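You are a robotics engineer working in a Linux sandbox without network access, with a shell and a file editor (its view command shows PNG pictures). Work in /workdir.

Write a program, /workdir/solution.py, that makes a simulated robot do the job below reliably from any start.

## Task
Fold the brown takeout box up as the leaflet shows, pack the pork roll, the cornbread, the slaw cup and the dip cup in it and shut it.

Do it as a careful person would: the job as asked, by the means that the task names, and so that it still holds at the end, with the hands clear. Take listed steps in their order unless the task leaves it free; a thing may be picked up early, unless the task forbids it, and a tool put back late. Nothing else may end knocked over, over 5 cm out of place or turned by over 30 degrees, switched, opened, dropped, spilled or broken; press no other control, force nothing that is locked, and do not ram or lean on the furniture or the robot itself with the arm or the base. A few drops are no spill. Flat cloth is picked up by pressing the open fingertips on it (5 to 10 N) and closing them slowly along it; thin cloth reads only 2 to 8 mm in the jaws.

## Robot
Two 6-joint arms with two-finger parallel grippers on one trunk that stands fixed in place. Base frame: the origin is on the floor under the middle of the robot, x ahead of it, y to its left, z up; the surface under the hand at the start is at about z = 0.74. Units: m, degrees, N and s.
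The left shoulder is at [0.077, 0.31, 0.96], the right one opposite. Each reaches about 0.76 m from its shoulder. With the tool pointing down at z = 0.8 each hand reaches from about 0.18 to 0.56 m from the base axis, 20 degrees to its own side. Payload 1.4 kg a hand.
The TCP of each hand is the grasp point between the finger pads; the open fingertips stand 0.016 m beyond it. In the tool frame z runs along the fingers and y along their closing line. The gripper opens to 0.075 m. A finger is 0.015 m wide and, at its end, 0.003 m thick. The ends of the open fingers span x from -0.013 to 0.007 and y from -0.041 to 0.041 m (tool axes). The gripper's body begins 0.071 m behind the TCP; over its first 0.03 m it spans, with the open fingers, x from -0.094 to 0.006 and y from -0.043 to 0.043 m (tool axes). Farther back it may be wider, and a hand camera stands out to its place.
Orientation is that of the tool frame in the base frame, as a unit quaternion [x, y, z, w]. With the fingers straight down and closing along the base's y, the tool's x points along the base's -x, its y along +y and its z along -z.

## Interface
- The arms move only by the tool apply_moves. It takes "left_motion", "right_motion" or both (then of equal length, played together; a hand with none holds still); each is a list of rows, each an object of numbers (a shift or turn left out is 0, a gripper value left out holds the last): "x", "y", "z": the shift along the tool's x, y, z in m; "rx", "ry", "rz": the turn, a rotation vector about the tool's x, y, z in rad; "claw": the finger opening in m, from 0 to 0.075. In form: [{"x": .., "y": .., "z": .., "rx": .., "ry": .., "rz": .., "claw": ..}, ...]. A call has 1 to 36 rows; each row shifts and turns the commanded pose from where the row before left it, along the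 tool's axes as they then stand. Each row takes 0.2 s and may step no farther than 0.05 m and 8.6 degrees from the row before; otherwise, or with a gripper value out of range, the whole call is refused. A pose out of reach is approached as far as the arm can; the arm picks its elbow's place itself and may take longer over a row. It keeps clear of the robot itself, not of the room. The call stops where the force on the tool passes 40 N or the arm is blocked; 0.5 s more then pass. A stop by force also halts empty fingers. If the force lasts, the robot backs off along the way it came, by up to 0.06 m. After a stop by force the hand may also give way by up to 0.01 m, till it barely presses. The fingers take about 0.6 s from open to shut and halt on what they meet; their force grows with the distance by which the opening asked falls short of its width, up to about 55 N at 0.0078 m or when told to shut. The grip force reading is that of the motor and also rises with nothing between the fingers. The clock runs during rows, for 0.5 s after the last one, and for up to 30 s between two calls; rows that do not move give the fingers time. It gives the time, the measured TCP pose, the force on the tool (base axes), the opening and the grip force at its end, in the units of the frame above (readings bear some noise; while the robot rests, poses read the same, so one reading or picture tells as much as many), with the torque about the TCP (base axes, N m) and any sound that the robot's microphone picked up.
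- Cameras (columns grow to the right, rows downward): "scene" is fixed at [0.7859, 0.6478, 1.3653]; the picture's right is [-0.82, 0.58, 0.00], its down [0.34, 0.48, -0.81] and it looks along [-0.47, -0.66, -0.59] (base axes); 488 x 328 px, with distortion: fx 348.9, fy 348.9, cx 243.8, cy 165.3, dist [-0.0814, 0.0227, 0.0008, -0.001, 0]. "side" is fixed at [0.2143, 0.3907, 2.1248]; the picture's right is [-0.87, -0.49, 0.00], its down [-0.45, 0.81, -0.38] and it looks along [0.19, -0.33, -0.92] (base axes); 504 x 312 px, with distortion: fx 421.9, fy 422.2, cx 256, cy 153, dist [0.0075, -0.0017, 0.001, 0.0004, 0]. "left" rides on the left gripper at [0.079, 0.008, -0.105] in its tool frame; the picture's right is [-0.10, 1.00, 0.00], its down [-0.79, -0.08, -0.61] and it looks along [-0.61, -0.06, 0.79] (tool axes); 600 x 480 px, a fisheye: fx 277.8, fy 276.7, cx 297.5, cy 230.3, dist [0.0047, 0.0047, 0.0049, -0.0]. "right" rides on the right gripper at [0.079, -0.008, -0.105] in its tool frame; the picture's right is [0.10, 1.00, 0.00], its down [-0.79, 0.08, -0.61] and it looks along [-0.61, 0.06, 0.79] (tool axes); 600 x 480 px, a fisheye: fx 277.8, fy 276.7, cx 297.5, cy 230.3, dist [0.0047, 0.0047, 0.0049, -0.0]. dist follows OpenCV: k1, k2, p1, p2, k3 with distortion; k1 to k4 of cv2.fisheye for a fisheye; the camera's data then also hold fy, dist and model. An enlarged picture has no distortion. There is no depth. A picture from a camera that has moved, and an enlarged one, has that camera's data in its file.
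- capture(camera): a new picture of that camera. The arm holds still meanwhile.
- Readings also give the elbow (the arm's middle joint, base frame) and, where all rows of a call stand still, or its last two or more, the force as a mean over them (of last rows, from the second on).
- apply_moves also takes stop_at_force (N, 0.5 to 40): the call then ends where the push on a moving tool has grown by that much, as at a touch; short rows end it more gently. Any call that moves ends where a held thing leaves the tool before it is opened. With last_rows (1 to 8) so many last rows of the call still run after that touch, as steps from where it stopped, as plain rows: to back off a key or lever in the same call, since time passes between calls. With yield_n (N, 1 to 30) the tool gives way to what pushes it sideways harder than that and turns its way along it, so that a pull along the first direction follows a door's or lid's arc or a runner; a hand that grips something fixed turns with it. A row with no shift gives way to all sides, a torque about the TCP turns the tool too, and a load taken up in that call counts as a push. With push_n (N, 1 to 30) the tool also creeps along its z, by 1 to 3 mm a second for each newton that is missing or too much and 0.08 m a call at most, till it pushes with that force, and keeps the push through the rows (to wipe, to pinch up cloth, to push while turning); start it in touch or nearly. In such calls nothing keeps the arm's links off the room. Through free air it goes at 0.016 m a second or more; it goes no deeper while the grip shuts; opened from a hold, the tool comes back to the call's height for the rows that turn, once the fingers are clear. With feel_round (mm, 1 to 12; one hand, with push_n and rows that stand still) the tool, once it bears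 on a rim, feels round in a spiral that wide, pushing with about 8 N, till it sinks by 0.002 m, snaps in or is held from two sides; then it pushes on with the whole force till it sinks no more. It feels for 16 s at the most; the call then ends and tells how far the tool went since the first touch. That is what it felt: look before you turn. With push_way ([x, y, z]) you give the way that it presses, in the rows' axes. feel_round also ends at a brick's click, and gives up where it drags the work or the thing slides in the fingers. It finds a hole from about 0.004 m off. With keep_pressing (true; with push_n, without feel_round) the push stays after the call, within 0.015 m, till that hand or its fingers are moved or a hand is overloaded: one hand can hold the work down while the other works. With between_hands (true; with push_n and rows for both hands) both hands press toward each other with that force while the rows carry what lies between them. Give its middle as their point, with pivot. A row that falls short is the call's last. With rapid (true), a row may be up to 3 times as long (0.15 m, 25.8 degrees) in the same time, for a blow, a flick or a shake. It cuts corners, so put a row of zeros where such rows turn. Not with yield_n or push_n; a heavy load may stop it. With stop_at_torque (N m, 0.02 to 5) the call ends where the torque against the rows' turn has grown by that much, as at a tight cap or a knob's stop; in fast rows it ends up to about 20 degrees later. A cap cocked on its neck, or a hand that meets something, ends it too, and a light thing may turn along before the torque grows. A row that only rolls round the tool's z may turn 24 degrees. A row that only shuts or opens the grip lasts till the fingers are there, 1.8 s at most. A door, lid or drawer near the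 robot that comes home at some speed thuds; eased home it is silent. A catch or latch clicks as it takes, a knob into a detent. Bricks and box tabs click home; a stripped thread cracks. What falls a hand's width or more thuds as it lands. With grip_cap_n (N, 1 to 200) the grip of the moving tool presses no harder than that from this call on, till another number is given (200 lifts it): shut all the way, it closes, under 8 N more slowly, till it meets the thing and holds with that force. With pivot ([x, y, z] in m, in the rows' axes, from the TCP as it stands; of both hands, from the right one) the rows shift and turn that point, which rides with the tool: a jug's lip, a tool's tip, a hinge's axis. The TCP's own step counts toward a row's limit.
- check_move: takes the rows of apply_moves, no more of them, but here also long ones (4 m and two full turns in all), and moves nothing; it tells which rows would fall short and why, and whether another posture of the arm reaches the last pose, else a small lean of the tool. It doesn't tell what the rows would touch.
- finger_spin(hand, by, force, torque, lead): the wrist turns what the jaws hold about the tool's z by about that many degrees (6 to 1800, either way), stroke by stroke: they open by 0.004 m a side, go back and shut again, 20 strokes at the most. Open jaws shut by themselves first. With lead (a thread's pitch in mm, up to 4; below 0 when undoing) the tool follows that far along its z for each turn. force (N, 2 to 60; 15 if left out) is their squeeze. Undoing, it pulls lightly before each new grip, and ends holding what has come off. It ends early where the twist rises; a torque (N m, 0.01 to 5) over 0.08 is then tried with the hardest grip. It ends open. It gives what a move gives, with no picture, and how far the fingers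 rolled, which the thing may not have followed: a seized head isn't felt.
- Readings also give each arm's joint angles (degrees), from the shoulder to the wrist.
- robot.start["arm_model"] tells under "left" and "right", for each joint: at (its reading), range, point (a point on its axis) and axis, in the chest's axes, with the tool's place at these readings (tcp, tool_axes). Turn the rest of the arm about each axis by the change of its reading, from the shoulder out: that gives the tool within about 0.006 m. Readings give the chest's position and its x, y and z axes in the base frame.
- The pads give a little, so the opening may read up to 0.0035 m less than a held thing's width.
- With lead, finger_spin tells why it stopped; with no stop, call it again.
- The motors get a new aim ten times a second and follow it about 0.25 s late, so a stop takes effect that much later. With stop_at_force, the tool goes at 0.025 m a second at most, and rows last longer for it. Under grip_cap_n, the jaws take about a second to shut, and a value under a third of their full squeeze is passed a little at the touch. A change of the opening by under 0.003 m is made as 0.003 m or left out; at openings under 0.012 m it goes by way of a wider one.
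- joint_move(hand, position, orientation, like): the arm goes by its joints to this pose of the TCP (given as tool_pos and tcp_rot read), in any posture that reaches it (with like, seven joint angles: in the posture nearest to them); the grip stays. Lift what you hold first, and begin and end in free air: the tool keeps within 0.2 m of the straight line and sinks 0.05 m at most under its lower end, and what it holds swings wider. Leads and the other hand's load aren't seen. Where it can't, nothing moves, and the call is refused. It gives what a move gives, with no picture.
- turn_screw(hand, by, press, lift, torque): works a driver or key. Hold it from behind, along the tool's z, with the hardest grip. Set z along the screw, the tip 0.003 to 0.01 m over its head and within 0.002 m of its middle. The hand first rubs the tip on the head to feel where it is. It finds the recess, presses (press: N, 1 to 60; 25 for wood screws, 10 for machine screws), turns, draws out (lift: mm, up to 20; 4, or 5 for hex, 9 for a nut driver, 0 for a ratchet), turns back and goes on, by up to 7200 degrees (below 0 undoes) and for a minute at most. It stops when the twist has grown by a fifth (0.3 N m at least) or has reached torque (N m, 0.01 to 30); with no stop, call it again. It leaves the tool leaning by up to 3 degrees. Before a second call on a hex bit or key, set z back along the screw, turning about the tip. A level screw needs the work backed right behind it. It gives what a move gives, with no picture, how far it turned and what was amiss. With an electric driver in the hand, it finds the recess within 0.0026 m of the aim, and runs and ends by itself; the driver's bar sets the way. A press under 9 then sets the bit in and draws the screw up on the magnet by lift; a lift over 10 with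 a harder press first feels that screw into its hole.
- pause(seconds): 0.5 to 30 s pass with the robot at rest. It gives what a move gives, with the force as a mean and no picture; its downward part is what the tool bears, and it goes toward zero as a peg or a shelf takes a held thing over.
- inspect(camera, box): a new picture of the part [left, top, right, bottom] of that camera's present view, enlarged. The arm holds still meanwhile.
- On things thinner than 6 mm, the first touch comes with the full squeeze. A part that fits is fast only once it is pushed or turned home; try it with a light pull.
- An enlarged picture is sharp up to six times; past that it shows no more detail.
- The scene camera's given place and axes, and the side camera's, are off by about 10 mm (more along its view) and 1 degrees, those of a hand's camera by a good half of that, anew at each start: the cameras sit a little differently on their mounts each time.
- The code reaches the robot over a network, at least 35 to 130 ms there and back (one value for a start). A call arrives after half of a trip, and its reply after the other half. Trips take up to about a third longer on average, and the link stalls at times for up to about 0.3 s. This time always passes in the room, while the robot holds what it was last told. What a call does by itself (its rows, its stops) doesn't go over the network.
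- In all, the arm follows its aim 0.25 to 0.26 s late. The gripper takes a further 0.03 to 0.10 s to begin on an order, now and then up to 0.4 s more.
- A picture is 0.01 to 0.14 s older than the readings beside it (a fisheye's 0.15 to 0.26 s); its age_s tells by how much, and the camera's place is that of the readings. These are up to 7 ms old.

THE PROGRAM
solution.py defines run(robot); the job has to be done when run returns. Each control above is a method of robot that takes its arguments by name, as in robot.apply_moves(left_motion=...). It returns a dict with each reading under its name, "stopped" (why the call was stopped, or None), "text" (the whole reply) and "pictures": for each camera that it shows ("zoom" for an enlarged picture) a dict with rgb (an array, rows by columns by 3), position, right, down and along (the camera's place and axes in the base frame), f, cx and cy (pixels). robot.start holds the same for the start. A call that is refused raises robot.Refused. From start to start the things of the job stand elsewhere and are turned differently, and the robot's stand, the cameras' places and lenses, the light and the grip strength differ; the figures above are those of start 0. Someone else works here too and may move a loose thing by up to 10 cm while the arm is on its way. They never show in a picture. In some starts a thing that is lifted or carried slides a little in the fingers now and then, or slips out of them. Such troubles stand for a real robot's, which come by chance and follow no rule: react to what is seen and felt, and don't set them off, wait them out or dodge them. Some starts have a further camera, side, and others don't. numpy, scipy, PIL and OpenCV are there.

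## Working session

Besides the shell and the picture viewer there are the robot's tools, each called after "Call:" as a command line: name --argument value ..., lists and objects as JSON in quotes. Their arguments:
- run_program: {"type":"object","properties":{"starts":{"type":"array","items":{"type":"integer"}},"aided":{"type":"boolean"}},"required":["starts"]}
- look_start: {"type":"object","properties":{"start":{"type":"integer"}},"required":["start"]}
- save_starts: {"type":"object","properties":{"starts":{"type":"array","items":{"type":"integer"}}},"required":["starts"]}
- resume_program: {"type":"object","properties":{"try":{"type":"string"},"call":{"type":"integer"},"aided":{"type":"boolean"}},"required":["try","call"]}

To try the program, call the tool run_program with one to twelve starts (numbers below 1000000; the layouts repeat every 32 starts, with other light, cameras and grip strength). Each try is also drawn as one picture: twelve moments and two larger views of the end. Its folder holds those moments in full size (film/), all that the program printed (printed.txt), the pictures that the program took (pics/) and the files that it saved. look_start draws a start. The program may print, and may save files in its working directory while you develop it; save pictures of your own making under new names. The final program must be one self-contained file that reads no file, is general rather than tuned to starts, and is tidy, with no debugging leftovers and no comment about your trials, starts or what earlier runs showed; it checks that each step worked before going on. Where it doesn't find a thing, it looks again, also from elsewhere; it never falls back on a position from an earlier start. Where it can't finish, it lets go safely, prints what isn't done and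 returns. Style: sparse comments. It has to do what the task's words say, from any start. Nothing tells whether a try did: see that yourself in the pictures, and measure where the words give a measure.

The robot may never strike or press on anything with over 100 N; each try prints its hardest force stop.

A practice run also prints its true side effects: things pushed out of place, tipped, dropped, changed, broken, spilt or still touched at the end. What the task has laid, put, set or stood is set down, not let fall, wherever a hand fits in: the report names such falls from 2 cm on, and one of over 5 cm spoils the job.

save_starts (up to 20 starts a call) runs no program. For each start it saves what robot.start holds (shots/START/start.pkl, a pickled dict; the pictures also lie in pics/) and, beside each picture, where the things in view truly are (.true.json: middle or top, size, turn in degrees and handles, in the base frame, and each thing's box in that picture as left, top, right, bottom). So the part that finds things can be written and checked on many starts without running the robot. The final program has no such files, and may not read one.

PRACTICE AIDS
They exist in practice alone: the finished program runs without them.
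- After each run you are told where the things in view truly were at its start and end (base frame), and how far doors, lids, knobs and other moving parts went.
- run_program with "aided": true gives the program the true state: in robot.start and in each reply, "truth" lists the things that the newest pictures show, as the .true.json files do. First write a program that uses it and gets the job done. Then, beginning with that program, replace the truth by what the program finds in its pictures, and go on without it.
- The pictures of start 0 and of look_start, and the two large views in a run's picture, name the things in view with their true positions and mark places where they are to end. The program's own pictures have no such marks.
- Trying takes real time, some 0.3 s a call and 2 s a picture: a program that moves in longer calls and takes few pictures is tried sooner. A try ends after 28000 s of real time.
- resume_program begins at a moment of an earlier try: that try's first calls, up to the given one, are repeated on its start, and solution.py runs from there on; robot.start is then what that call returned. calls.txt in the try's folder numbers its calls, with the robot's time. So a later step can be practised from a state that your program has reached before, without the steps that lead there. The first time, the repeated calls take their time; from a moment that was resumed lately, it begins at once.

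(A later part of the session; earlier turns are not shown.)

```bash
cd /workdir && cat src/e_plan.py
```

```text
Option = namedtuple('Option', 'merit arm sweep R entry balls')
Pair = namedtuple('Pair', 'merit option spot grip')
Plan = namedtuple('Plan', 'merit arm how')
NO_PLAN = Plan(-np.inf, None, None)
CHAIN = 'front', 'top', 'inner'
WALLS, FRONT_EARS, BACK_EARS = ('near', 'far'), ('far front ear', 'near front ear'), ('far back ear', 'near back ear')
EARS = FRONT_EARS + BACK_EARS


def postures(name, tip, tilts=(0, 10, 20, 30, 40, 50), step=20):
    """Tool axes all round, as seen from the shoulder."""
    az = azimuth(tip - shoulder(name))
    grid = np.array([(a, t, r) for t in tilts for a in np.arange(-180, 180, 360 / max(1, round(t * 0.6))) for r in range(-180, 180, step)], float)
    return rz(az + grid[:, 0]) @ ry(-grid[:, 1]) @ rz(grid[:, 2] - grid[:, 0]) @ np.diag([-1.0, 1, -1])


def room(arm, q, box, things, touched=(), width=0.0):
    """Least distance from the arm to the table, the trunk, the things and the card that it isn't to touch."""
    C, r = arm.body(q, width)
    fingers, rest = (C[..., :FINGERS, :], r[:FINGERS]), (C[..., FINGERS:, :], r[FINGERS:])
    return np.min([slab_gap(*fingers, box.slabs(touched) + things), slab_gap(*rest, box.slabs() + things + TRUNK),
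                   (C[..., 32:, 2] - r[32:]).min(-1) - TABLE - CARD], 0)


def guarded(arm, q, width=0.0):
    """Room to the trunk as the robot's own guard reckons it from the asked angles."""
    return slab_gap(*coarse(*body(arm.name, q, width)), TRUNK) - 0.006


def cloud(arm, q, asked, width=0.0):
    """All the room that the arm takes at these joint angles, as one set of balls."""
    parts = [coarse(*arm.body(np.reshape(q, (-1, 6)), width)), coarse(*body(arm.name, np.reshape(asked, (-1, 6)), width))]
    centres = np.concatenate([part[0] for part in parts])
    return centres.reshape(-1, 3), np.tile(parts[0][1], len(centres))


def merit(lee, gap):
    return np.minimum(np.minimum(lee / 14, gap / 0.012), 1)


def rate(arm, moments, things):
    """Merit of each posture along moments of (tips, axes, force, box, panels that may be touched, opening)."""
    lee, angles = 99, []
    for tips, Rs, force, *_ in moments:
        q, left = arm.solve(tips, Rs)
        angles.append((q, loaded(arm.name, q, force)))
        lee = np.minimum(lee, np.minimum(left, slack(angles[-1][1]) + 3))
    gap = np.where(lee > 5, 1.0, -1.0)
    for (q, asked), (*_, box, touched, width) in zip(angles, moments):
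        ok = gap > 0.002
        if ok.any():
            gap[ok] = np.min([gap[ok], room(arm, q[ok], box, things, touched, width), guarded(arm, asked[ok], width)], 0)
    return merit(lee, gap)


def route(arm, q0, q1, box, things, other, width):
    """Joint angles along a free way from q0 to q1."""
    def margin(q):
        return np.min([room(arm, q, box, things, (), width) / 0.025, guarded(arm, q, width) / 0.015, slack(q) / 5,
                       ball_gap(*coarse(*body(arm.name, q, width)), *other) / 0.04, (arm.pose(q)[0][..., 2] - TABLE) / 0.03], 0)

    def along(corners, n):
        f = (np.arange(1, n + 1) / n)[:, None]
        legs = corners[..., :-1, None, :] * (1 - f) + corners[..., 1:, None, :] * f
        return legs.reshape(*corners.shape[:-2], -1, 6)

    def cost(corners):
        return np.abs(np.diff(corners, axis=-2) * [1.6, 1.6, 1.2, 1, 1, 1]).max(-1).sum(-1)

    need = min(1.0, 0.85 * margin(np.array([q0, q1])).min())
    best = -np.inf, None
    for spread in (0, 8, 16, 30):
        n = 120 if spread else 1
        shift = RANDOM.normal(size=(n, 1, 6)) * [0.7, 0.7, 0.7, 1.5, 1.5, 2] + [0, -0.8, 0, 0.8, 0, 0]
        vias = q0 + (q1 - q0) * np.sort(RANDOM.uniform(size=(n, 2, 1)), 1) + spread * (shift + 0.4 * RANDOM.normal(size=(n, 2, 6)))
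        ways = np.concatenate([np.tile(q0, (n, 1, 1)), vias, np.tile(q1, (n, 1, 1))], 1)
        ways = ways[np.argsort(cost(ways))]
        rough = margin(along(ways, 3)).min(-1)
        for i in np.argsort(-np.minimum(rough, need), kind='stable')[:8]:
            m = margin(along(ways[i], 14)).min()
            if m > best[0]:
                best = m, ways[i]
            if m >= need:
                return along(ways[i], 14)
    if best[0] < min(0.4, need - 0.2):
        raise Failed(f'no free way for the {arm.name} arm')
    return along(best[1], 14)


def thin(arm, way):
    """Poses along the way, one row apart."""
    tips, Rs = fk(arm.name, way)
    turn = np.degrees(np.arccos(np.clip((np.einsum('nij,nij->n', Rs[1:], Rs[:-1]) - 1) / 2, -1, 1)))
    done = np.r_[0, np.cumsum(np.maximum(norm(np.diff(tips, axis=0)) / 0.04, turn / 7.5) + 1e-9)]
    marks = np.linspace(0, done[-1], int(done[-1]) + 2)[1:]
    return list(zip(*arm.pose(np.stack([np.interp(marks, done, j) for j in way.T], 1))))


def finger_edges():
    depth = np.arange(0, 60, 2.0)
    half = np.interp(depth, (0, 28, 68), (2, 6.5, 23.5))
    return np.array([(x, s * h, -d) for d, h in zip(depth, half) for x in (6, -7 - 0.93 * d) for s in (1, -1)]) / 1000


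EDGES = finger_edges()


def standoff(slab, P, away, Rs, edges=EDGES):
    """How far from P the shut fingers must stand to just touch the slab."""
    middle, R, half = slab
    Q = np.moveaxis((P[..., None, :] - middle + edges @ np.swapaxes(Rs, -1, -2)) @ R, -1, 0)
    v = away @ R + 1e-9
    ends = [(-q / k - abs(h / k), -q / k + abs(h / k)) for q, k, h in zip(Q, v, half)]
    enter, leave = np.max([e[0] for e in ends], 0), np.min([e[1] for e in ends], 0)
    return np.where(leave > enter, leave, -0.03).max(-1)


class Touch:
    """One moment of a push on a panel's outer face, with a thrust toward its hinge."""

    def __init__(self, box, name, radius, along, force, thrust=0.0, width=0.0, lead=0.0):
        self.box, self.name, self.radius, self.width, self.thrust, self.lead = box, name, radius, width, thrust, lead
        O, M = box.hinge(name)
        self.P = O + M @ vec(radius, along, 0)
        self.away = unit(vec(*-M[:2, 2], max(-M[2, 2], 0)))
        self.force = M @ vec(-thrust, 0, force)
        self.turn = expm(unit(np.cross(UP, self.away)) * np.radians(lead))

    def level(self, Rs):
        return self.P + UP * np.maximum(0, TABLE + 0.0015 + lowest(Rs) - self.P[2])[..., None]

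    def tips(self, Rs):
        P = self.level(Rs)
        return P + self.away * standoff(self.box.slab(self.name), P, self.away, Rs)[..., None]

    def flaw(self, Rs, tips):
        """Loss of merit where the fingers bear too near the hinge or far above their tips."""
        further, P = self.box.bent({self.name: self.box.angles[self.name] + 12}), self.level(Rs)
        d = (tips - P) @ self.away
        if self.lead:
            high = d - standoff(self.box.slab(self.name), P, self.away, Rs, EDGES[:20])
            return (50 if self.name in EARS and self.box.angles[self.name] < 65 else 15) * high + 6 * np.abs(d)
        lever = (d - standoff(further.slab(self.name), P, self.away, Rs)) / np.radians(12)
        return 6 * np.abs(d) + (0 if self.thrust else np.maximum(0, 1 - lever / self.radius / 0.7))


class Sweep:
    """Shut fingers carry a panel through its touches."""

    def __init__(self, touches, touched=()):
        self.touches, self.touched = touches, touched or (touches[0].name,)

    def postures(self, hand, middle):
        return postures(hand, middle, (0, 10, 20, 30, 40))

    def options(self, arm, things, count):
        """The best unlike postures, each with the place to come from and the balls that the arm sweeps."""
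        first, middle = self.touches[0], self.touches[len(self.touches) // 2].P
        Rs = self.postures(arm.name, middle)
        Rs = Rs[arm.solve(middle, self.touches[len(self.touches) // 2].turn @ Rs)[1] > 3]
        if not len(Rs):
            return []
        axes = [t.turn @ Rs for t in self.touches]
        tips = [t.tips(R) for t, R in zip(self.touches, axes)]
        entry = tips[0] + first.away * 0.012 - axes[0][..., 2] * 0.045
        moments = [(entry, axes[0], ZERO, first.box, (), first.width), (tips[0] + first.away * 0.012, axes[0], ZERO, first.box, self.touched, first.width)]
        moments += [(tip, R, t.force, t.box, self.touched, t.width) for tip, R, t in zip(tips, axes, self.touches)]
        flaws = [t.flaw(R, tip) for tip, R, t in zip(tips, axes, self.touches)]
        score = rate(arm, moments, things) - np.max(flaws[1:], 0) - 0.1 * (1 + axes[0][:, 2, 2])
        out = []
        for i in np.argsort(-score):
            if score[i] < 0.2 or len(out) == count:
                break
            if all(np.trace(Rs[i].T @ o.R) < 2.8 for o in out):
                picks = [moments[k] for k in (0, 2, len(moments) // 2, -3, -1)]
                qs = [arm.joints(m[0][i], m[1][i]) for m in picks]
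                out.append(Option(score[i], arm, self, Rs[i], entry[i], cloud(arm, qs[1::2], [loaded(arm.name, q, m[2]) for q, m in zip(qs, picks)])))
        return out


def choices(arm, sweeps, things, count):
    return sorted((option for sweep in sweeps for option in sweep.options(arm, things, count)), key=lambda o: -o.merit)


class Straddle(Touch):
    """A touch by the inner one of the open fingers, with the other outside the front wall."""

    def outward(self, Rs):
        return Rs[..., 1] * np.sign(Rs[..., 1] @ -self.box.R[:, 1])[..., None] * self.width / 2

    def tips(self, Rs):
        return super().tips(Rs) + self.outward(Rs)

    def flaw(self, Rs, tips):
        return 0 * tips[:, 0]


class Saddle(Straddle):
    """The fingers astride the upright front wall, the inner tip that far inside it and below its top."""

    def __init__(self, box, along, inside, below, width, load):
        slope = np.degrees(np.arctan2(below + 0.005, inside - 0.005))
        super().__init__(box.bent({'front': 90, 'top': 80, 'inner': min(100, 10 + slope)}), 'inner', 0.03, along, 0, 0, width)
        O, M = self.box.hinge('front')
        self.P, self.force = O + M @ vec(span('front') - below, along, inside), -UP * load

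    def tips(self, Rs):
        return self.P + UP * lowest(Rs)[..., None] + self.outward(Rs)


class Rollover(Sweep):
    """One finger carries the front wall up and the inner wall over; the other closes on the wall from outside."""

    def __init__(self, box, along):
        now = [box.angles[n] for n in CHAIN]
        overlap = span('top') * sind(min(sum(now), 55))
        touches = []
        for front in [0] + [a for a in (8, 22, 38, 55, 72, 90) if a > now[0]]:
            state = np.maximum((front, 27, 4), now) if front else now
            radius = span('inner') - overlap / sind(min(sum(state), 55))
            touches.append(Straddle(box.bent(dict(zip(CHAIN, state))), 'inner', radius, along, 1.5 * (front > 0), 0.8, 0, 35))
        again = (((55, 22, 2), 32, 0, 0, 30), ((45, 22, 2), 20, 0, 0, 30), ((62, 24, 3), 20, 0, 1, 25), ((78, 26, 4), 21, 30, 2, 15), ((90, 35, 6), 23, 52, 3.5, 5))
        for state, radius, width, force, lead in again:
            touches.append(Straddle(box.bent(dict(zip(CHAIN, state))), 'inner', radius / 1000, along, force, 0, width / 1000, lead))
        if now[1] + now[2] > 100:
            touches = []
        sinking = ((27, -19, 52, 3), (32, -5, 46, 6), (32, 8, 38, 9), (30, 22, 35, 9), (29, 35, 34, 8))
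        touches += [Saddle(box, along, inside / 1000, below / 1000, width / 1000, load) for inside, below, width, load in sinking]
        self.clamp = Saddle(box, along, 0.0085, 0.035, 0.01, 0)
        super().__init__(touches, CHAIN + FRONT_EARS)

    def postures(self, hand, middle):
        yaw, roll, pitch = combos((-8, 0, 8, 172, 180, 188), (-8, 0, 8), np.arange(-40, 41, 8.0))
        return self.touches[0].box.R @ rx(roll) @ ry(pitch) @ rz(yaw) @ frame(-UP, vec(1, 0, 0))


class Grip:
    """One moment at which the fingers hold a panel by its faces and turn with it."""

    def __init__(self, box, name, spot, start, swivel):
        O, M = box.hinge(name)
        turn = M @ start.hinge(name)[1].T
        self.box, self.name, self.force, self.width = box, name, ZERO, 0.03 if box is start else 0.012
        self.P, self.away, self.turn = O + M @ spot, M[:, 0], expm(-swivel * (logm(turn) @ M[:, 2]) * M[:, 2]) @ turn

    def tips(self, Rs):
        return self.P + 0 * Rs[..., 0]

    def flaw(self, Rs, tips):
        return 0 * tips[:, 0]


class Haul(Sweep):
    def __init__(self, boxes, name, spot, touched, swivel):
        super().__init__([Grip(box, name, spot, boxes[0], swivel) for box in boxes], touched)
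        self.spot = spot

    def postures(self, hand, middle):
        pitch, flip = combos(np.arange(-63, 64, 7.0), (1, -1))
        first = self.touches[0]
        return first.box.hinge(first.name)[1] @ rz(pitch) @ frame(vec(-1, 0, 0), np.multiply.outer(flip, vec(0, 1, 0)))


def pin_options(arm, spots, boxes, things, load, pull):
    """Poses in which shut fingers can hold the card down: merit, tips, axes and balls."""
    Rs = [postures(arm.name, spot, step=30) for spot in spots]
    tips = np.concatenate([spot + UP * lowest(R)[:, None] for spot, R in zip(spots, Rs)])
    Rs = np.concatenate(Rs)
    force = pull - UP * load
    score = rate(arm, [(tips - Rs[..., 2] * 0.04, Rs, ZERO, boxes[0], (), 0)] + [(tips, Rs, force, b, (), 0) for b in boxes], things)
    tips, Rs, score = tips[score > 0.3], Rs[score > 0.3], score[score > 0.3]
    q = arm.joints(tips, Rs)
    asked = loaded(arm.name, q, force)
    lag = norm(fk(arm.name, asked)[0] - fk(arm.name, q)[0])
    score = score - 2 * lag - 20 * np.maximum(0, lag - 0.08)
    keep = np.argsort(-score)[:900]
    centres, radii = coarse(*body(arm.name, np.stack([q, asked], 1)[keep]))
    return score[keep], tips[keep], Rs[keep], centres, radii


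def crowding(gap):
    return np.minimum(0, gap / 0.045 - 1) * 1.2


def plan_pair(arms, sweeps, spots, load, things):
    """Plans, the best first, for one hand to sweep while the other holds the card down."""
    plans, best = [], -1
    touches = sweeps[0].touches
    boxes = [touches[k].box for k in (0, len(touches) // 2, -1)]
    pull = capped(-max((t.force * [1, 1, 0] for t in touches), key=norm), 0.45 * load)
    for arm in arms:
        options = [o for o in choices(arm, sweeps, things, 12)[:16] if o.merit > best] if best < 0.7 and spots else []
        if not options:
            continue
        held, tips, Rs, centres, radii = pin_options(arm.other, spots, boxes, things, load, pull)
        for option in options if len(held) else []:
            twist = np.max([np.abs(np.cross(t.P - tips, t.force)[:, 2]) for t in option.sweep.touches], 0)
            total = np.minimum(held, option.merit) + 0.2 * (held + option.merit - 2) - 0.6 * twist
            if total.max() < best - 0.1:
                continue
            bound = total + crowding(ball_gap(*bulk(centres[:, 1], radii), *bulk(*option.balls)))
            order, top = np.argsort(-bound), None
            for part in np.split(order[:240], range(20, min(240, len(order)), 20)):
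                if top and bound[part[0]] < max(top.merit + 0.02, best - 0.1):
                    break
                both = total[part] + crowding(ball_gap(centres[part], radii, *option.balls).min(-1))
< truncated lines 309-469 >
..._(self, box, along, force):
        super().__init__(box.bent({'back': 86, 'lid': 71}), 'back', 0.003, along, 0)
        self.force = force

    def flaw(self, Rs, tips):
        return 6 * np.abs((tips - self.P) @ self.away)


def plan_shut(arms, box, things):
    """One hand carries the lid over and then stands behind the box while the other tucks the flap in."""
    def clearest(options, clouds, tuck):
        scores = [option.merit + crowding(ball_gap(*balls, *tuck.balls)) for option, balls in zip(options, clouds)]
        return max(scores), options[np.argmax(scores)]

    best, forces = NO_PLAN, (ZERO, -UP * 8, -UP * 8 - box.R[:, 1] * 3)
    backing = [Sweep([Stop(box, along, force) for force in forces], ('back',) + BACK_EARS) for along in (-0.03, 0, 0.03)]
    for arm in arms:
        presses = choices(arm, [lid_sweep(box, along) for along in (-0.05, 0, 0.05)], things, 8) if best.merit < 0.7 else []
        tucks = choices(arm.other, [Tuck(box, along) for along in (-0.04, 0, 0.04)], things, 6) if presses else []
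        stops = choices(arm, backing, things, 6) if tucks else []
        ends = [arm.joints(o.sweep.touches[-1].tips(o.R), o.R) for o in presses]
        ends = [cloud(arm, q, q) for q in ends]
        for tuck in tucks if stops else []:
            (pressing, press), (stopping, stop) = clearest(presses, ends, tuck), clearest(stops, [o.balls for o in stops], tuck)
            total = min(tuck.merit, pressing, stopping) + 0.1 * (tuck.merit + pressing + stopping - 3)
            if total > best.merit:
                best = Plan(total, arm, (press, tuck, stop))
    return best


def ear_sweep(box, name, lead):
    side = np.sign(box.hinge(name)[1][2, 1])
    angles = np.linspace(box.angles[name] - 6, 150, 9)
    return Sweep([Touch(box.bent({name: a}), name, 0.044, -side * 0.012, np.interp(a - angles[0], (0, 30, 150), (0, 0.5, 0.8)), lead=lead) for a in angles])


def upright_sweep(box, name, along):
    angles = np.linspace(box.angles[name], 98, 4)
    return Sweep([Touch(box.bent({name: a}), name, 0.04, along, force) for a, force in zip(angles, (0, 1, 1.5, 2))])


def eared(box, wall):
    return any(box.angles[ear] > 40 for ear in EARS if wall in lineage(ear))


def pair_job(box, name):
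    """The sweeps that would fold this panel, the spots at which the card can be held down meanwhile, and the force for that."""
    def spots(xs, ys):
        return list(box.w(np.c_[(*combos(xs, ys, CARD),)]))

    if name in WALLS:
        sweep = upright_sweep if eared(box, name) else wall_sweep
        return [sweep(box, name, a) for a in (-0.03, 0, 0.03)], spots((-0.04, 0.04), (-0.17, -0.13, -0.06, 0, 0.13, 0.2)), 10
    if name in EARS:
        return [ear_sweep(box, name, lead) for lead in (12, 1)], spots((-0.05, 0.05), (-0.18, -0.12, -0.05, 0.05, 0.12, 0.2)), 8
    if name == 'top':
        return [Rollover(box, a) for a in (-0.02, 0, 0.02)], spots((-0.05, 0, 0.05), (0, 0.03, 0.06)), 10
    if name == 'back':
        boxes = [box] + [box.bent({'back': a, 'lid': a / 10}) for a in (10, 20, 32, 45, 58) if a > box.angles['back'] + 3]
        hauls = [Haul(boxes, wing, vec(0.028, side * a, 0), (wing,), 0.8) for wing, side in (('near wing', 1), ('far wing', -1)) for a in (-0.03, -0.01)]
        return hauls, spots((-0.05, -0.025, 0.025, 0.05), (0.01,)) + spots((-0.078, 0.078), (0.025,)), 10
    top, ys = (108, (0.17, 0.2, 0.23)) if name == 'flap' else (165, (0.17, 0.2, 0.23, 0.27))
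    return [tuck_sweep(box, name, a, top) for a in (-0.02, 0, 0.02)], spots((-0.04, 0, 0.04), ys), 12


LOW, HIGH = 0.02, 0.075


def stations(food, goal, turn):
    """The food at short steps along its way."""
    shares = np.linspace(0, 1, 3 + int(norm(goal.c - food.c) / 0.025))
    return [Food(food.name, *(food.c + (goal.c - food.c) * share)[:2], food.yaw + turn * share) for share in shares]


def heights(arm, stops, tip, R, box, things):
    """How high the food is carried at each stop: low wherever that is free."""
    q = arm.joints(np.array([at.w(tip) for at in stops]) + UP * LOW, np.array([at.R for at in stops]) @ R)
    free = slab_gap(np.array([at.balls()[0] for at in stops]) + UP * LOW, stops[0].balls()[1], box.slabs() + things) > 0.012
    free = np.r_[True, free & (room(arm, q, box, things, (), stops[0].loose) > 0.008), True]
    return np.where(free[:-2] & free[1:-1] & free[2:], LOW, HIGH)


def plan_carry(arms, food, goals, box, things):
    """The hand that best takes the food to one of the goals, with its grip in the food's frame, that goal and the turn on the way."""
    tips, Rs, flaws = food.grips()

    def merits(arm, at, kinds, width):
        P, Q = at.w(tips[:, kinds]).reshape(-1, 3), (at.R @ Rs[:, kinds]).reshape(-1, 3, 3)
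        score = rate(arm, [(P + UP * z, Q, ZERO, box, (), width) for z in (0, 0.025, 0.05)], things).reshape(len(tips), -1)
        return np.where(score > 0.3, score, -np.inf)

    best = NO_PLAN
    for arm in arms:
        take = merits(arm, food, slice(None), food.wide)
        kinds = [k for k in np.argsort(flaws - take.max(0))[:30] if take[:, k].max() - flaws[k] > best.merit]
        for rank, goal in enumerate(goals if kinds else []):
            turns = goal.yaw - food.yaw + food.turns() - food.turns()[:, None]
            swing = azimuth(goal.c - shoulder(arm.name)) - azimuth(food.c - shoulder(arm.name))
            both = np.minimum(take[:, None, kinds], merits(arm, goal, kinds, food.loose)) - flaws[kinds] - np.abs(wrap(turns - swing))[..., None] / 900 - rank / 40
            for i, j, k in zip(*np.unravel_index(np.argsort(-both, None)[:12], both.shape)):
                if both[i, j, k] <= best.merit:
                    break
                tip, R, turn = tips[i, kinds[k]], Rs[i, kinds[k]], swing + wrap(turns[i, j] - swing)
                stops = stations(food, goal, turn)
                P = np.array([at.w(tip) for at in stops]) + np.outer(heights(arm, stops, tip, R, box, things), UP)
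                if rate(arm, [(P, np.array([at.R for at in stops]) @ R, ZERO, box, (), food.loose)], things).min() > 0.3:
                    best = Plan(both[i, j, k], arm, (tip, R, goal, turn))
    return best


def in_view(arm, q, lens, P):
    """Which of the points the hand's camera sees past the hand."""
    eye, axes = arm.camera(q)
    uv = project(lens, (P - eye[:, None]) @ axes) - [lens['cx'], lens['cy']]
    return (norm(uv) < lens['f']) & (uv[..., 1] > 15 - lens['cy']) & (uv[..., 1] < np.maximum(10, np.abs(uv[..., 0]) - 110))


def plan_rest(arm, lens, target, box, things, eyes, other):
    """Where the arm can wait with its camera on the target, out of the fixed cameras' views and of the other arm's way."""
    x, y, z, roll = combos(np.arange(0.2, 0.56, 0.07), np.arange(-0.04, 0.6, 0.07) * SIDE[arm.name], (0.89, 0.95, 1.01, 1.07), np.arange(0, 360, 30))
    tips = np.c_[x, y, z]
    q, lee = arm.solve(tips, frame(target - tips, vec(1, 0.01, 0)) @ rz(roll) @ ry(8))
    q, tips, lee = q[lee > 6], tips[lee > 6], lee[lee > 6]
    P = np.r_[box.rim()[::12], target + hor(np.arange(0, 360, 30)) * 0.1]
    P = P[norm(P - target) < 0.2]
    centres, radii = bulk(*arm.body(q, WIDE, screen))
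    score = merit(lee, np.minimum(room(arm, q, box, things, (), WIDE), guarded(arm, q, WIDE)) / 4) * 2 + 2 * crowding(ball_gap(centres, radii, *other) / 2.2)
    for eye in eyes:
        offsets = centres - np.float32(eye)
        score -= 1.5 * (offsets @ np.float32(unit(P - eye).T) > np.sqrt(norm(offsets) ** 2 - radii ** 2)[..., None]).any(1).mean(1)
    score += in_view(arm, q, lens, P).mean(1) - 1.5 * np.abs(norm(tips - target) - 0.25) - np.abs(q - arm.q).max(1) / 400
    return q[np.argmax(score - 4 * np.maximum(0, 0.16 - SIDE[arm.name] * (tips - target)[:, 1]))]


def plan_views(arm, lens, box, things, count):
    """Unlike postures from which the hand's camera sees much of the blank's outline; from the first ones, card lies behind the fingertips."""
    qs = []
    for spot in box.w([(0, y, 0) for y in (-0.12, -0.04, 0.04, 0.12, 0.2)]):
        Rs = postures(arm.name, spot, (0, 15, 30, 45))
        for back in (0.13, 0.18, 0.24):
            q, lee = arm.solve(spot - Rs @ vec(RANDOM.uniform(-0.6, 0), 0, 1) * back, Rs)
            qs.append(q[lee > 10])
    q = np.concatenate(qs)
    q = q[in_view(arm, q, lens, box.contour(box.c + 100 * UP)[0][::4]).mean(1) > 0.45]
    q = q[(room(arm, q, box, things, (), WIDE) > 0.03) & (guarded(arm, q, WIDE) > 0.03)]
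    if len(q) < count:
        raise Failed(f'the {arm.name} hand can\'t look at the blank')
    (tip, R), eye = arm.pose(q), arm.camera(q)[0]
    rays = tip - eye + R[..., 1] * vec(-0.06, 0.06)[:, None, None]
    hits = np.abs(box.b(eye + rays * ((TABLE - eye[:, 2]) / rays[..., 2])[..., None]) - [0, 0.08, 0])
    backed = ((hits[..., 0] < np.where(hits[..., 1] < 0.2, 0.13, 0.08)) & (hits[..., 1] < 0.24)).sum(0)
    scaled, picks = q / [20, 20, 30, 40, 35, 60], []
    unlike = norm(scaled - scaled.mean(0))
    for k in range(count):
        picks.append(np.argmax(unlike + 10 * backed * (k < 3)))
        unlike = np.min([norm(scaled - scaled[i]) for i in picks], 0)
    tour = [arm.q]
    while picks:
        tour.append(q[picks.pop(np.argmin(np.abs(q[picks] - tour[-1]).max(1)))])
    return tour[1:]


# For each step: the oval of places that suit its hinge, the angle that a nip must give first, the angle that is enough, and where it comes to rest.
Step = namedtuple('Step', 'middle radii nip enough rest')
STEPS = {
    'near': Step((0.34, -0.05), (0.1, 0.22), 13, 84, 87),
    'far': Step((0.45, -0.08), (0.15, 0.22), 13, 84, 87),
    'far front ear': Step((0.43, 0.03), (0.1, 0.25), 0, 72, 85),
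    'near front ear': Step((0.36, 0.05), (0.14, 0.22), 0, 72, 85),
    'far back ear': Step((0.43, -0.14), (0.14, 0.22), 0, 72, 85),
    'near back ear': Step((0.36, -0.1), (0.085, 0.27), 0, 72, 85),
    'top': Step((0.42, 0.07), (0.11, 0.22), 21, 0, 81),
    'pack': Step((0.4, 0.02), (0.1, 0.15), 0, 0, 0),
    'far wing': Step((0.4, -0.14), (0.13, 0.17), 13, 90, 95),
    'near wing': Step((0.32, -0.08), (0.08, 0.17), 13, 90, 95),
    'flap': Step((0.36, -0.18), (0.11, 0.19), 13, 58, 66),
    'back': Step((0.35, -0.1), (0.11, 0.22), 0, 14, 18),
    'shut': Step((0.41, 0.07), (0.1, 0.17), 0, 0, 0),
}
LOCKED = {'front': 90, 'top': 81, 'inner': 98} | dict.fromkeys(FRONT_EARS, 90)


def outcome(step, box):
    """The angles that the step should leave; a wall's ears are bent back a little as it is creased."""
    if step in WALLS and not eared(box, step):
        return {step: STEPS[step].rest} | {ear: -13 for ear in EARS if step in lineage(ear)}
    return LOCKED if step == 'top' else {step: STEPS[step].rest} if step in PANELS else {}


def raised(box, step):
    return sum(box.angles[name] for name in (CHAIN[1:] if step == 'top' else [step]))


def flat(box, step):
    """Whether the step's panel lies too low for a finger to get under it."""
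    return STEPS[step].nip > 0 and raised(box, step) < STEPS[step].nip


def claim(step, box):
    """The slabs that the box, and the fingers that work on it, take up on the table."""
    if step not in PANELS or not STEPS[step].nip:
        return box.shape()
    O, M = box.bent({step: 0}).hinge(step)
    return box.shape() + [(O + M[:, 0] * span(step), M, vec(0.035, 0.04, 0.02))]


def site(step, box, poses, leaflet, table, foods):
    """For each pose of the box: how far it is from suiting the step, the room left to what can't be moved, and the room to each food."""
    origin, turns, places = box.moved((0, 0, 0)), np.float32(rz(-poses[:, 2])), np.float32(poses * [1, 1, 0])[:, None]
    rule, fixed = STEPS[step], leaflet.slabs()

    def placed(P):
        return np.float32(np.reshape(P, (-1, 3))) @ turns + places

    O, M = origin.bent({step: 0}).hinge(step) if step in PANELS else (origin.c, None)
    rim = origin.rim()[::4]
    moving = CARRIES[OWNER[::4], NAMES.index({'pack': 'front', 'shut': 'back'}.get(step, step))]
    raised = np.r_[rim[moving], rim[rim[:, 2] > TABLE + 0.04]] * [1, 1, 0] + UP * 0.82
    gaps = [slab_gap(placed(rim), 0.015, fixed), slab_gap(placed(O), 0.11 if rule.nip else 0.06, fixed), slab_gap(placed(raised), 0.01, TRUNK[:1]),
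            table.inside(placed(origin.w(PANELS['base'][3]))).min(-1) + (0.02 if step == 'shut' else -0.005)]
    if rule.nip:
        gaps.append(table.inside(placed(O + M[:, 0] * 0.071))[:, 0])
    rooms = [slab_gap((np.float32(food.balls()[0]) - places) @ turns.transpose(0, 2, 1), food.balls()[1], claim(step, origin)) for food in foods]
    far = np.hypot(norm((placed(O)[:, 0, :2] - rule.middle) / rule.radii), (step == 'shut') * wrap(poses[:, 2] - 175) / 40)
    return far, np.min(gaps, 0), np.reshape(rooms, (-1, len(poses)))


MOVE, ROOMY = 0.6, 0.022


def itinerary(steps, box, leaflet, table, foods):
    """Poses for the box, and for each step the box as it then stands and the cost of doing that step and the later ones from each pose."""
    yaws = np.r_[box.yaw, table.yaw + np.arange(-24, max(25, wrap(181 - table.yaw)), 8)]
    poses = np.r_[[box.pose], np.c_[(*combos(np.arange(0.25, 0.58, 0.02), np.arange(-0.33, 0.26, 0.02), yaws),)]]
    poses = poses[np.r_[True, site('pack', box, poses[1:], leaflet, table, [])[1] > -0.12]]
    boxes = [box]
    for step in steps[:-1]:
        boxes.append(boxes[-1].bent(outcome(step, boxes[-1])))
    costs, later = [], 0
    for k in reversed(range(len(steps))):
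        far, gap, rooms = site(steps[k], boxes[k], poses, leaflet, table, foods if 'pack' in steps[k:] else [])
        cost = later + far ** 2 * 0.5 + 10 * np.maximum(0, far - 0.9) + 200 * np.maximum(0, 0.008 - gap) + 0.5 * ramp(-rooms, -0.035, -ROOMY).sum(0)
        costs.insert(0, cost + np.abs(wrap(poses[:, 2] - table.yaw)) / 300 + 50 * (poses[:, 2] != box.yaw) * (not handles(boxes[k])))
        later = np.minimum(costs[0], costs[0].min() + MOVE)
    return poses, boxes, costs


def shelves(food, claimed, things, table):
    """Free places for the food within easy reach, the nearest first."""
    x, y, yaw = combos(np.arange(0.2, 0.72, 0.015), np.arange(-0.45, 0.6, 0.015), food.yaw + vec(0, 45, 90, 135) if food.long else food.yaw)
    places = np.c_[x, y, TABLE + 0 * x]
    centres, radii = food.balls()
    centres = np.float32(food.b(centres) @ rz(-yaw) + places[:, None])
    gap = np.min([table.inside(centres).min(-1) - 0.035, slab_gap(centres, radii, claimed) - ROOMY - 0.005, slab_gap(centres, radii, things) - 0.025,
                  slab_gap(centres, radii, TRUNK) - 0.06], 0)
    reach = np.min([norm((places - shoulder(name))[:, :2]) for name in SIDE], 0)
    cost = norm(places - food.c) + 3 * np.maximum(0, reach - 0.52) + 8 * np.maximum(0, 0.02 - gap) + np.abs(yaw - food.yaw) / 3000
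    found = []
    for i in np.argsort(cost):
        if gap[i] > 0 and len(found) < 6 and all(norm(places[i] - other.c) > 0.05 for other in found):
            found.append(Food(food.name, x[i], y[i], yaw[i]))
    return found
```

```bash
cd /workdir && sed -n 305,472p src/e_plan.py
```

```text
            for part in np.split(order[:240], range(20, min(240, len(order)), 20)):
                if top and bound[part[0]] < max(top.merit + 0.02, best - 0.1):
                    break
                both = total[part] + crowding(ball_gap(centres[part], radii, *option.balls).min(-1))
                k = np.argmax(both)
                if not top or both[k] > top.merit:
                    top = Pair(both[k], option, tips[part[k]], Rs[part[k]])
            plans.append(top)
            best = max(best, top.merit)
    return sorted(plans, key=lambda p: -p.merit)


class Bite:
    """One finger stands inside the crease while the other takes the panel from outside and rolls it up about the first."""

    def __init__(self, box, name, along, pitch, flip, top):
        O, self.M = box.bent({name: 0}).hinge(name)
        self.box, self.name, self.top, self.length = box, name, top, span(name)
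        self.behind = 0.009 if name == 'top' else 0.011
        self.foot = O + self.M @ vec(-self.behind, 0, CARD / 2) + np.multiply.outer(along, self.M[:, 1])
        self.stance = rx(pitch) @ frame(-UP, np.multiply.outer(flip, vec(0, 1, 0)))
        self.corner = np.where(pitch * flip < 0, 0.005, -0.006) * np.minimum(1, np.abs(pitch) / 5)

    def point(self, roll, width, lift=0.0, down=0.0, inward=0.0, share=0.0, twist=0.0, **more):
        R = self.M @ ry(-roll) @ self.stance
        across = self.M @ ry(-roll) @ vec(width / 2 + 0.001, 0, 0)
        corner = R[..., 0] * self.corner[..., None]
        force = self.M @ vec(-inward, 0, -down)
        torque = np.cross(corner + across * (2 * share - 1), force) - self.M[:, 1] * twist
        return Point(self.foot + UP * lift + across - corner, R, force, torque, **more)

    def slip(self, arm, roll):
        """How far the inner finger stands from its place."""
        return (arm.pos - self.point(roll, arm.width).tip) * [1, 1, 0]

    def width(self, roll, angle):
        return self.behind * cosd(roll) + self.length * max(0, cosd(angle - roll)) + CARD / 2

    def moments(self):
        box, name, angle = self.box, self.name, self.box.angles[self.name]
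        poses = [(-2, WIDE, 0.02 + self.length * sind(angle), 0), (-2, WIDE, 0, 12), (0, self.width(0, 90), 0, 12),
                 (self.top / 2, 0.06, 0, 12), (self.top, WIDE, 0, 10), (self.top, self.width(self.top, 130), 0, 12)]
        return [(*self.point(*pose)[:3], box, [name] + [n for n in PANELS if PANELS[n][0] == name], pose[1]) for pose in poses]


def plan_bite(arms, box, name, things):
    along, pitch, flip = combos(vec(-1, 0, 1) * (0.04 if name in WALLS else 0.02), np.arange(-40, 41, 8.0), (1, -1))
    best = NO_PLAN
    for arm in arms:
        for top in (40, 34, 28):
            score = rate(arm, Bite(box, name, along, pitch, flip, top).moments(), things) - np.abs(pitch) / 150 - np.abs(along) + top / 50 - 0.8
            i = np.argmax(score)
            if score[i] > best.merit:
                best = Plan(score[i], arm, Bite(box, name, along[i], pitch[i], flip[i], top))
    return best


def between(box, goal, share):
    return Box(*(box.c + (goal.c - box.c) * share)[:2], box.yaw + wrap(goal.yaw - box.yaw) * share, box.angles)


DRAG = 7


def plan_drag(arms, box, goal, table, things):
    """The hand, and the spot and axes in the box's frame, with which the open fingers can drag the card to the goal."""
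    yaw, pitch = combos(np.arange(0, 360, 15.0), np.arange(-40, 41, 10.0))
    stances = rz(yaw) @ ry(pitch) @ frame(-UP, vec(1, 0, 0))
    spots = [vec(0, y, CARD) for y in (0, 0.05, 0.12, 0.2) if min(table.inside(b.w(0, y, 0)) for b in (box, goal)) > 0.05]
    best = NO_PLAN
    for arm in arms:
        for spot in spots:
            force = (unit(goal.c - box.c) * 0.55 - UP) * DRAG
            moments = []
            for share, lift, f in ((0, 0.05, ZERO), (0, 0, force), (0.5, 0, force), (1, 0, force), (1, 0.05, ZERO)):
                b = between(box, goal, share)
                moments.append((b.w(spot) + UP * (lift + lowest(b.R @ stances))[:, None], b.R @ stances, f, b, (), WIDE))
            score = rate(arm, moments, things) - np.abs(pitch) / 200 - norm(spot[:2] - vec(0, 0.05))
            i = np.argmax(score)
            if score[i] > best.merit:
                best = Plan(score[i], arm, (spot, stances[i]))
    return best


def handles(box):
    """The walls by which the box can be held."""
    return ['front'] if box.angles['front'] > 80 else [wall for wall in WALLS if box.angles[wall] > 65]


def plan_haul(arms, box, goal, things):
    """How a hand can pull the box to the goal by one of its walls."""
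    boxes = [between(box, goal, share) for share in np.linspace(0, 1, 5)]
    hauls = [Haul(boxes, wall, vec(0.028, along, CARD * (wall == 'front')), CHAIN + FRONT_EARS if wall == 'front' else (wall,), 0)
             for wall in handles(box) for along in (0, 0.025, -0.025)]
    plans = [Plan(o.merit - abs(o.sweep.spot[1]) * 6, arm, o) for arm in arms for o in choices(arm, hauls, things, 1)]
    return max(plans, key=lambda p: p.merit, default=NO_PLAN)


def wall_sweep(box, name, along, press=16):
    start, length = box.angles[name], span(name)
    angles = np.linspace(start, 136, max(4, int((136 - start) / 14)))
    touches = [Touch(box.bent({name: a}), name, length - np.interp(a, (15, 25, 45, 100, 125), (0.05, 0.032, 0.019, 0.015, 0.01)), along,
                     np.interp(a - start, (0, 15, 100), (0.5, 1.2, 2.5)), np.interp(a, (30, 65), (3, 0))) for a in angles]
    return Sweep(touches + [Touch(box.bent({name: 146}), name, length - 0.01, along, press)])


def tuck_sweep(box, name, along, top):
    start, length = box.angles[name], span(name)
    angles = np.r_[np.arange(start, 55, 12), np.linspace(max(65, start), top, int((top - 35) / 17))]
    return Sweep([Touch(box.bent({name: a}), name, length - np.interp(a, (15, 25, 45, 100), (0.042, 0.03, 0.017, 0.013)), along,
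                        np.interp(a - start, (0, 15, 100), (0.5, 1.2, 3.5)), np.interp(a, (30, 65), (4.5, 0))) for a in angles])


def lid_touch(box, back, lid, along):
    total = back + lid
    radius = span('lid') - 0.025 / sind(np.clip(total, 20, 65)) - np.interp(lid, (20, 66), (0, 0.035))
    return Touch(box.bent({'back': back, 'lid': lid}), 'lid', radius, along, 1, np.interp(total, (100, 130), (0, -0.5)), lead=np.interp(total, (60, 110), (25, 0.1)))


def lid_sweep(box, along):
    now = box.angles['back'], box.angles['lid']
    states = [now] + [(a, max(now[1], a / 10)) for a in [*np.arange(now[0] + 12, 84, 13), 89]] + [(90, a) for a in (25, 40, 55) if a > now[1] + 4] + [(90, 67)]
    return Sweep([lid_touch(box, *state, along) for state in states], ('lid', 'flap'))


class Cage:
    """One of the open fingers on the lid, that far behind its front edge, and the other before the flap."""

    def __init__(self, box, along, behind, slant, width, push=0.0, press=0.0):
        O, M = box.bent({'flap': 0}).hinge('flap')
        self.box, self.name, self.width, self.thrust = box, 'flap', width, 0
        self.P = O + M @ vec(sind(slant) * width / 2 - behind, along, cosd(slant) * width / 2 - CARD / 2)
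        self.away, self.force, self.inward = -M[:, 2], M @ vec(-push, 0, press), -M[:, 0]
        self.turn = M @ ry(slant - 90)

    def tips(self, Rs):
        return self.P - self.turn[:, 2] * jut(Rs, self.turn[:, 2])[..., None]

    def flaw(self, Rs, tips):
        return 0 * tips[:, 0]


class Tuck(Sweep):
    def __init__(self, box, along):
        rest, width = box.angles['flap'], 0.054

        def cage(back, lid, flap, spare, push, press=0.0):
            slant = np.degrees(np.arccos((0.029 * sind(flap) + CARD / 2) / width))
            behind = width * sind(slant) - 0.029 * cosd(flap) - CARD / 2 - spare
            return Cage(box.bent({'back': back, 'lid': lid + 90 - back, 'flap': flap}), along, behind, slant, width, push, press)

        touches = [cage(90, 67, rest, 0.005, 0), cage(86, 67, rest, 0.001, 0, 0.3)]
        touches += [cage(86, 67, rest + (108 - rest) * f, 0, 4 * f) for f in (0.35, 0.7, 1)] + [cage(86, lid, 108, 0, 4, 0.5) for lid in (72, 78)]
        touches += [Cage(box.bent({'back': 88, 'lid': lid + 2, 'flap': 93}), along, 0.045, lid + 5, WIDE, 0, press) for lid, press in ((79, 1), (84, 3), (91, 7))]
        super().__init__(touches, ('flap', 'lid') + CHAIN)

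    def postures(self, hand, middle):
        pitch, flip = combos(np.arange(-40, 41, 8.0), (1, -1))
        return rx(pitch) @ frame(UP, np.multiply.outer(flip, vec(0, 1, 0)))


class Stop(Touch):
    """Shut fingers pressed on the table against the foot of the back wall."""

    def __init__(self, box, along, force):
        super().__init__(box.bent({'back': 86, 'lid': 71}), 'back', 0.003, along, 0)
        self.force = force
```

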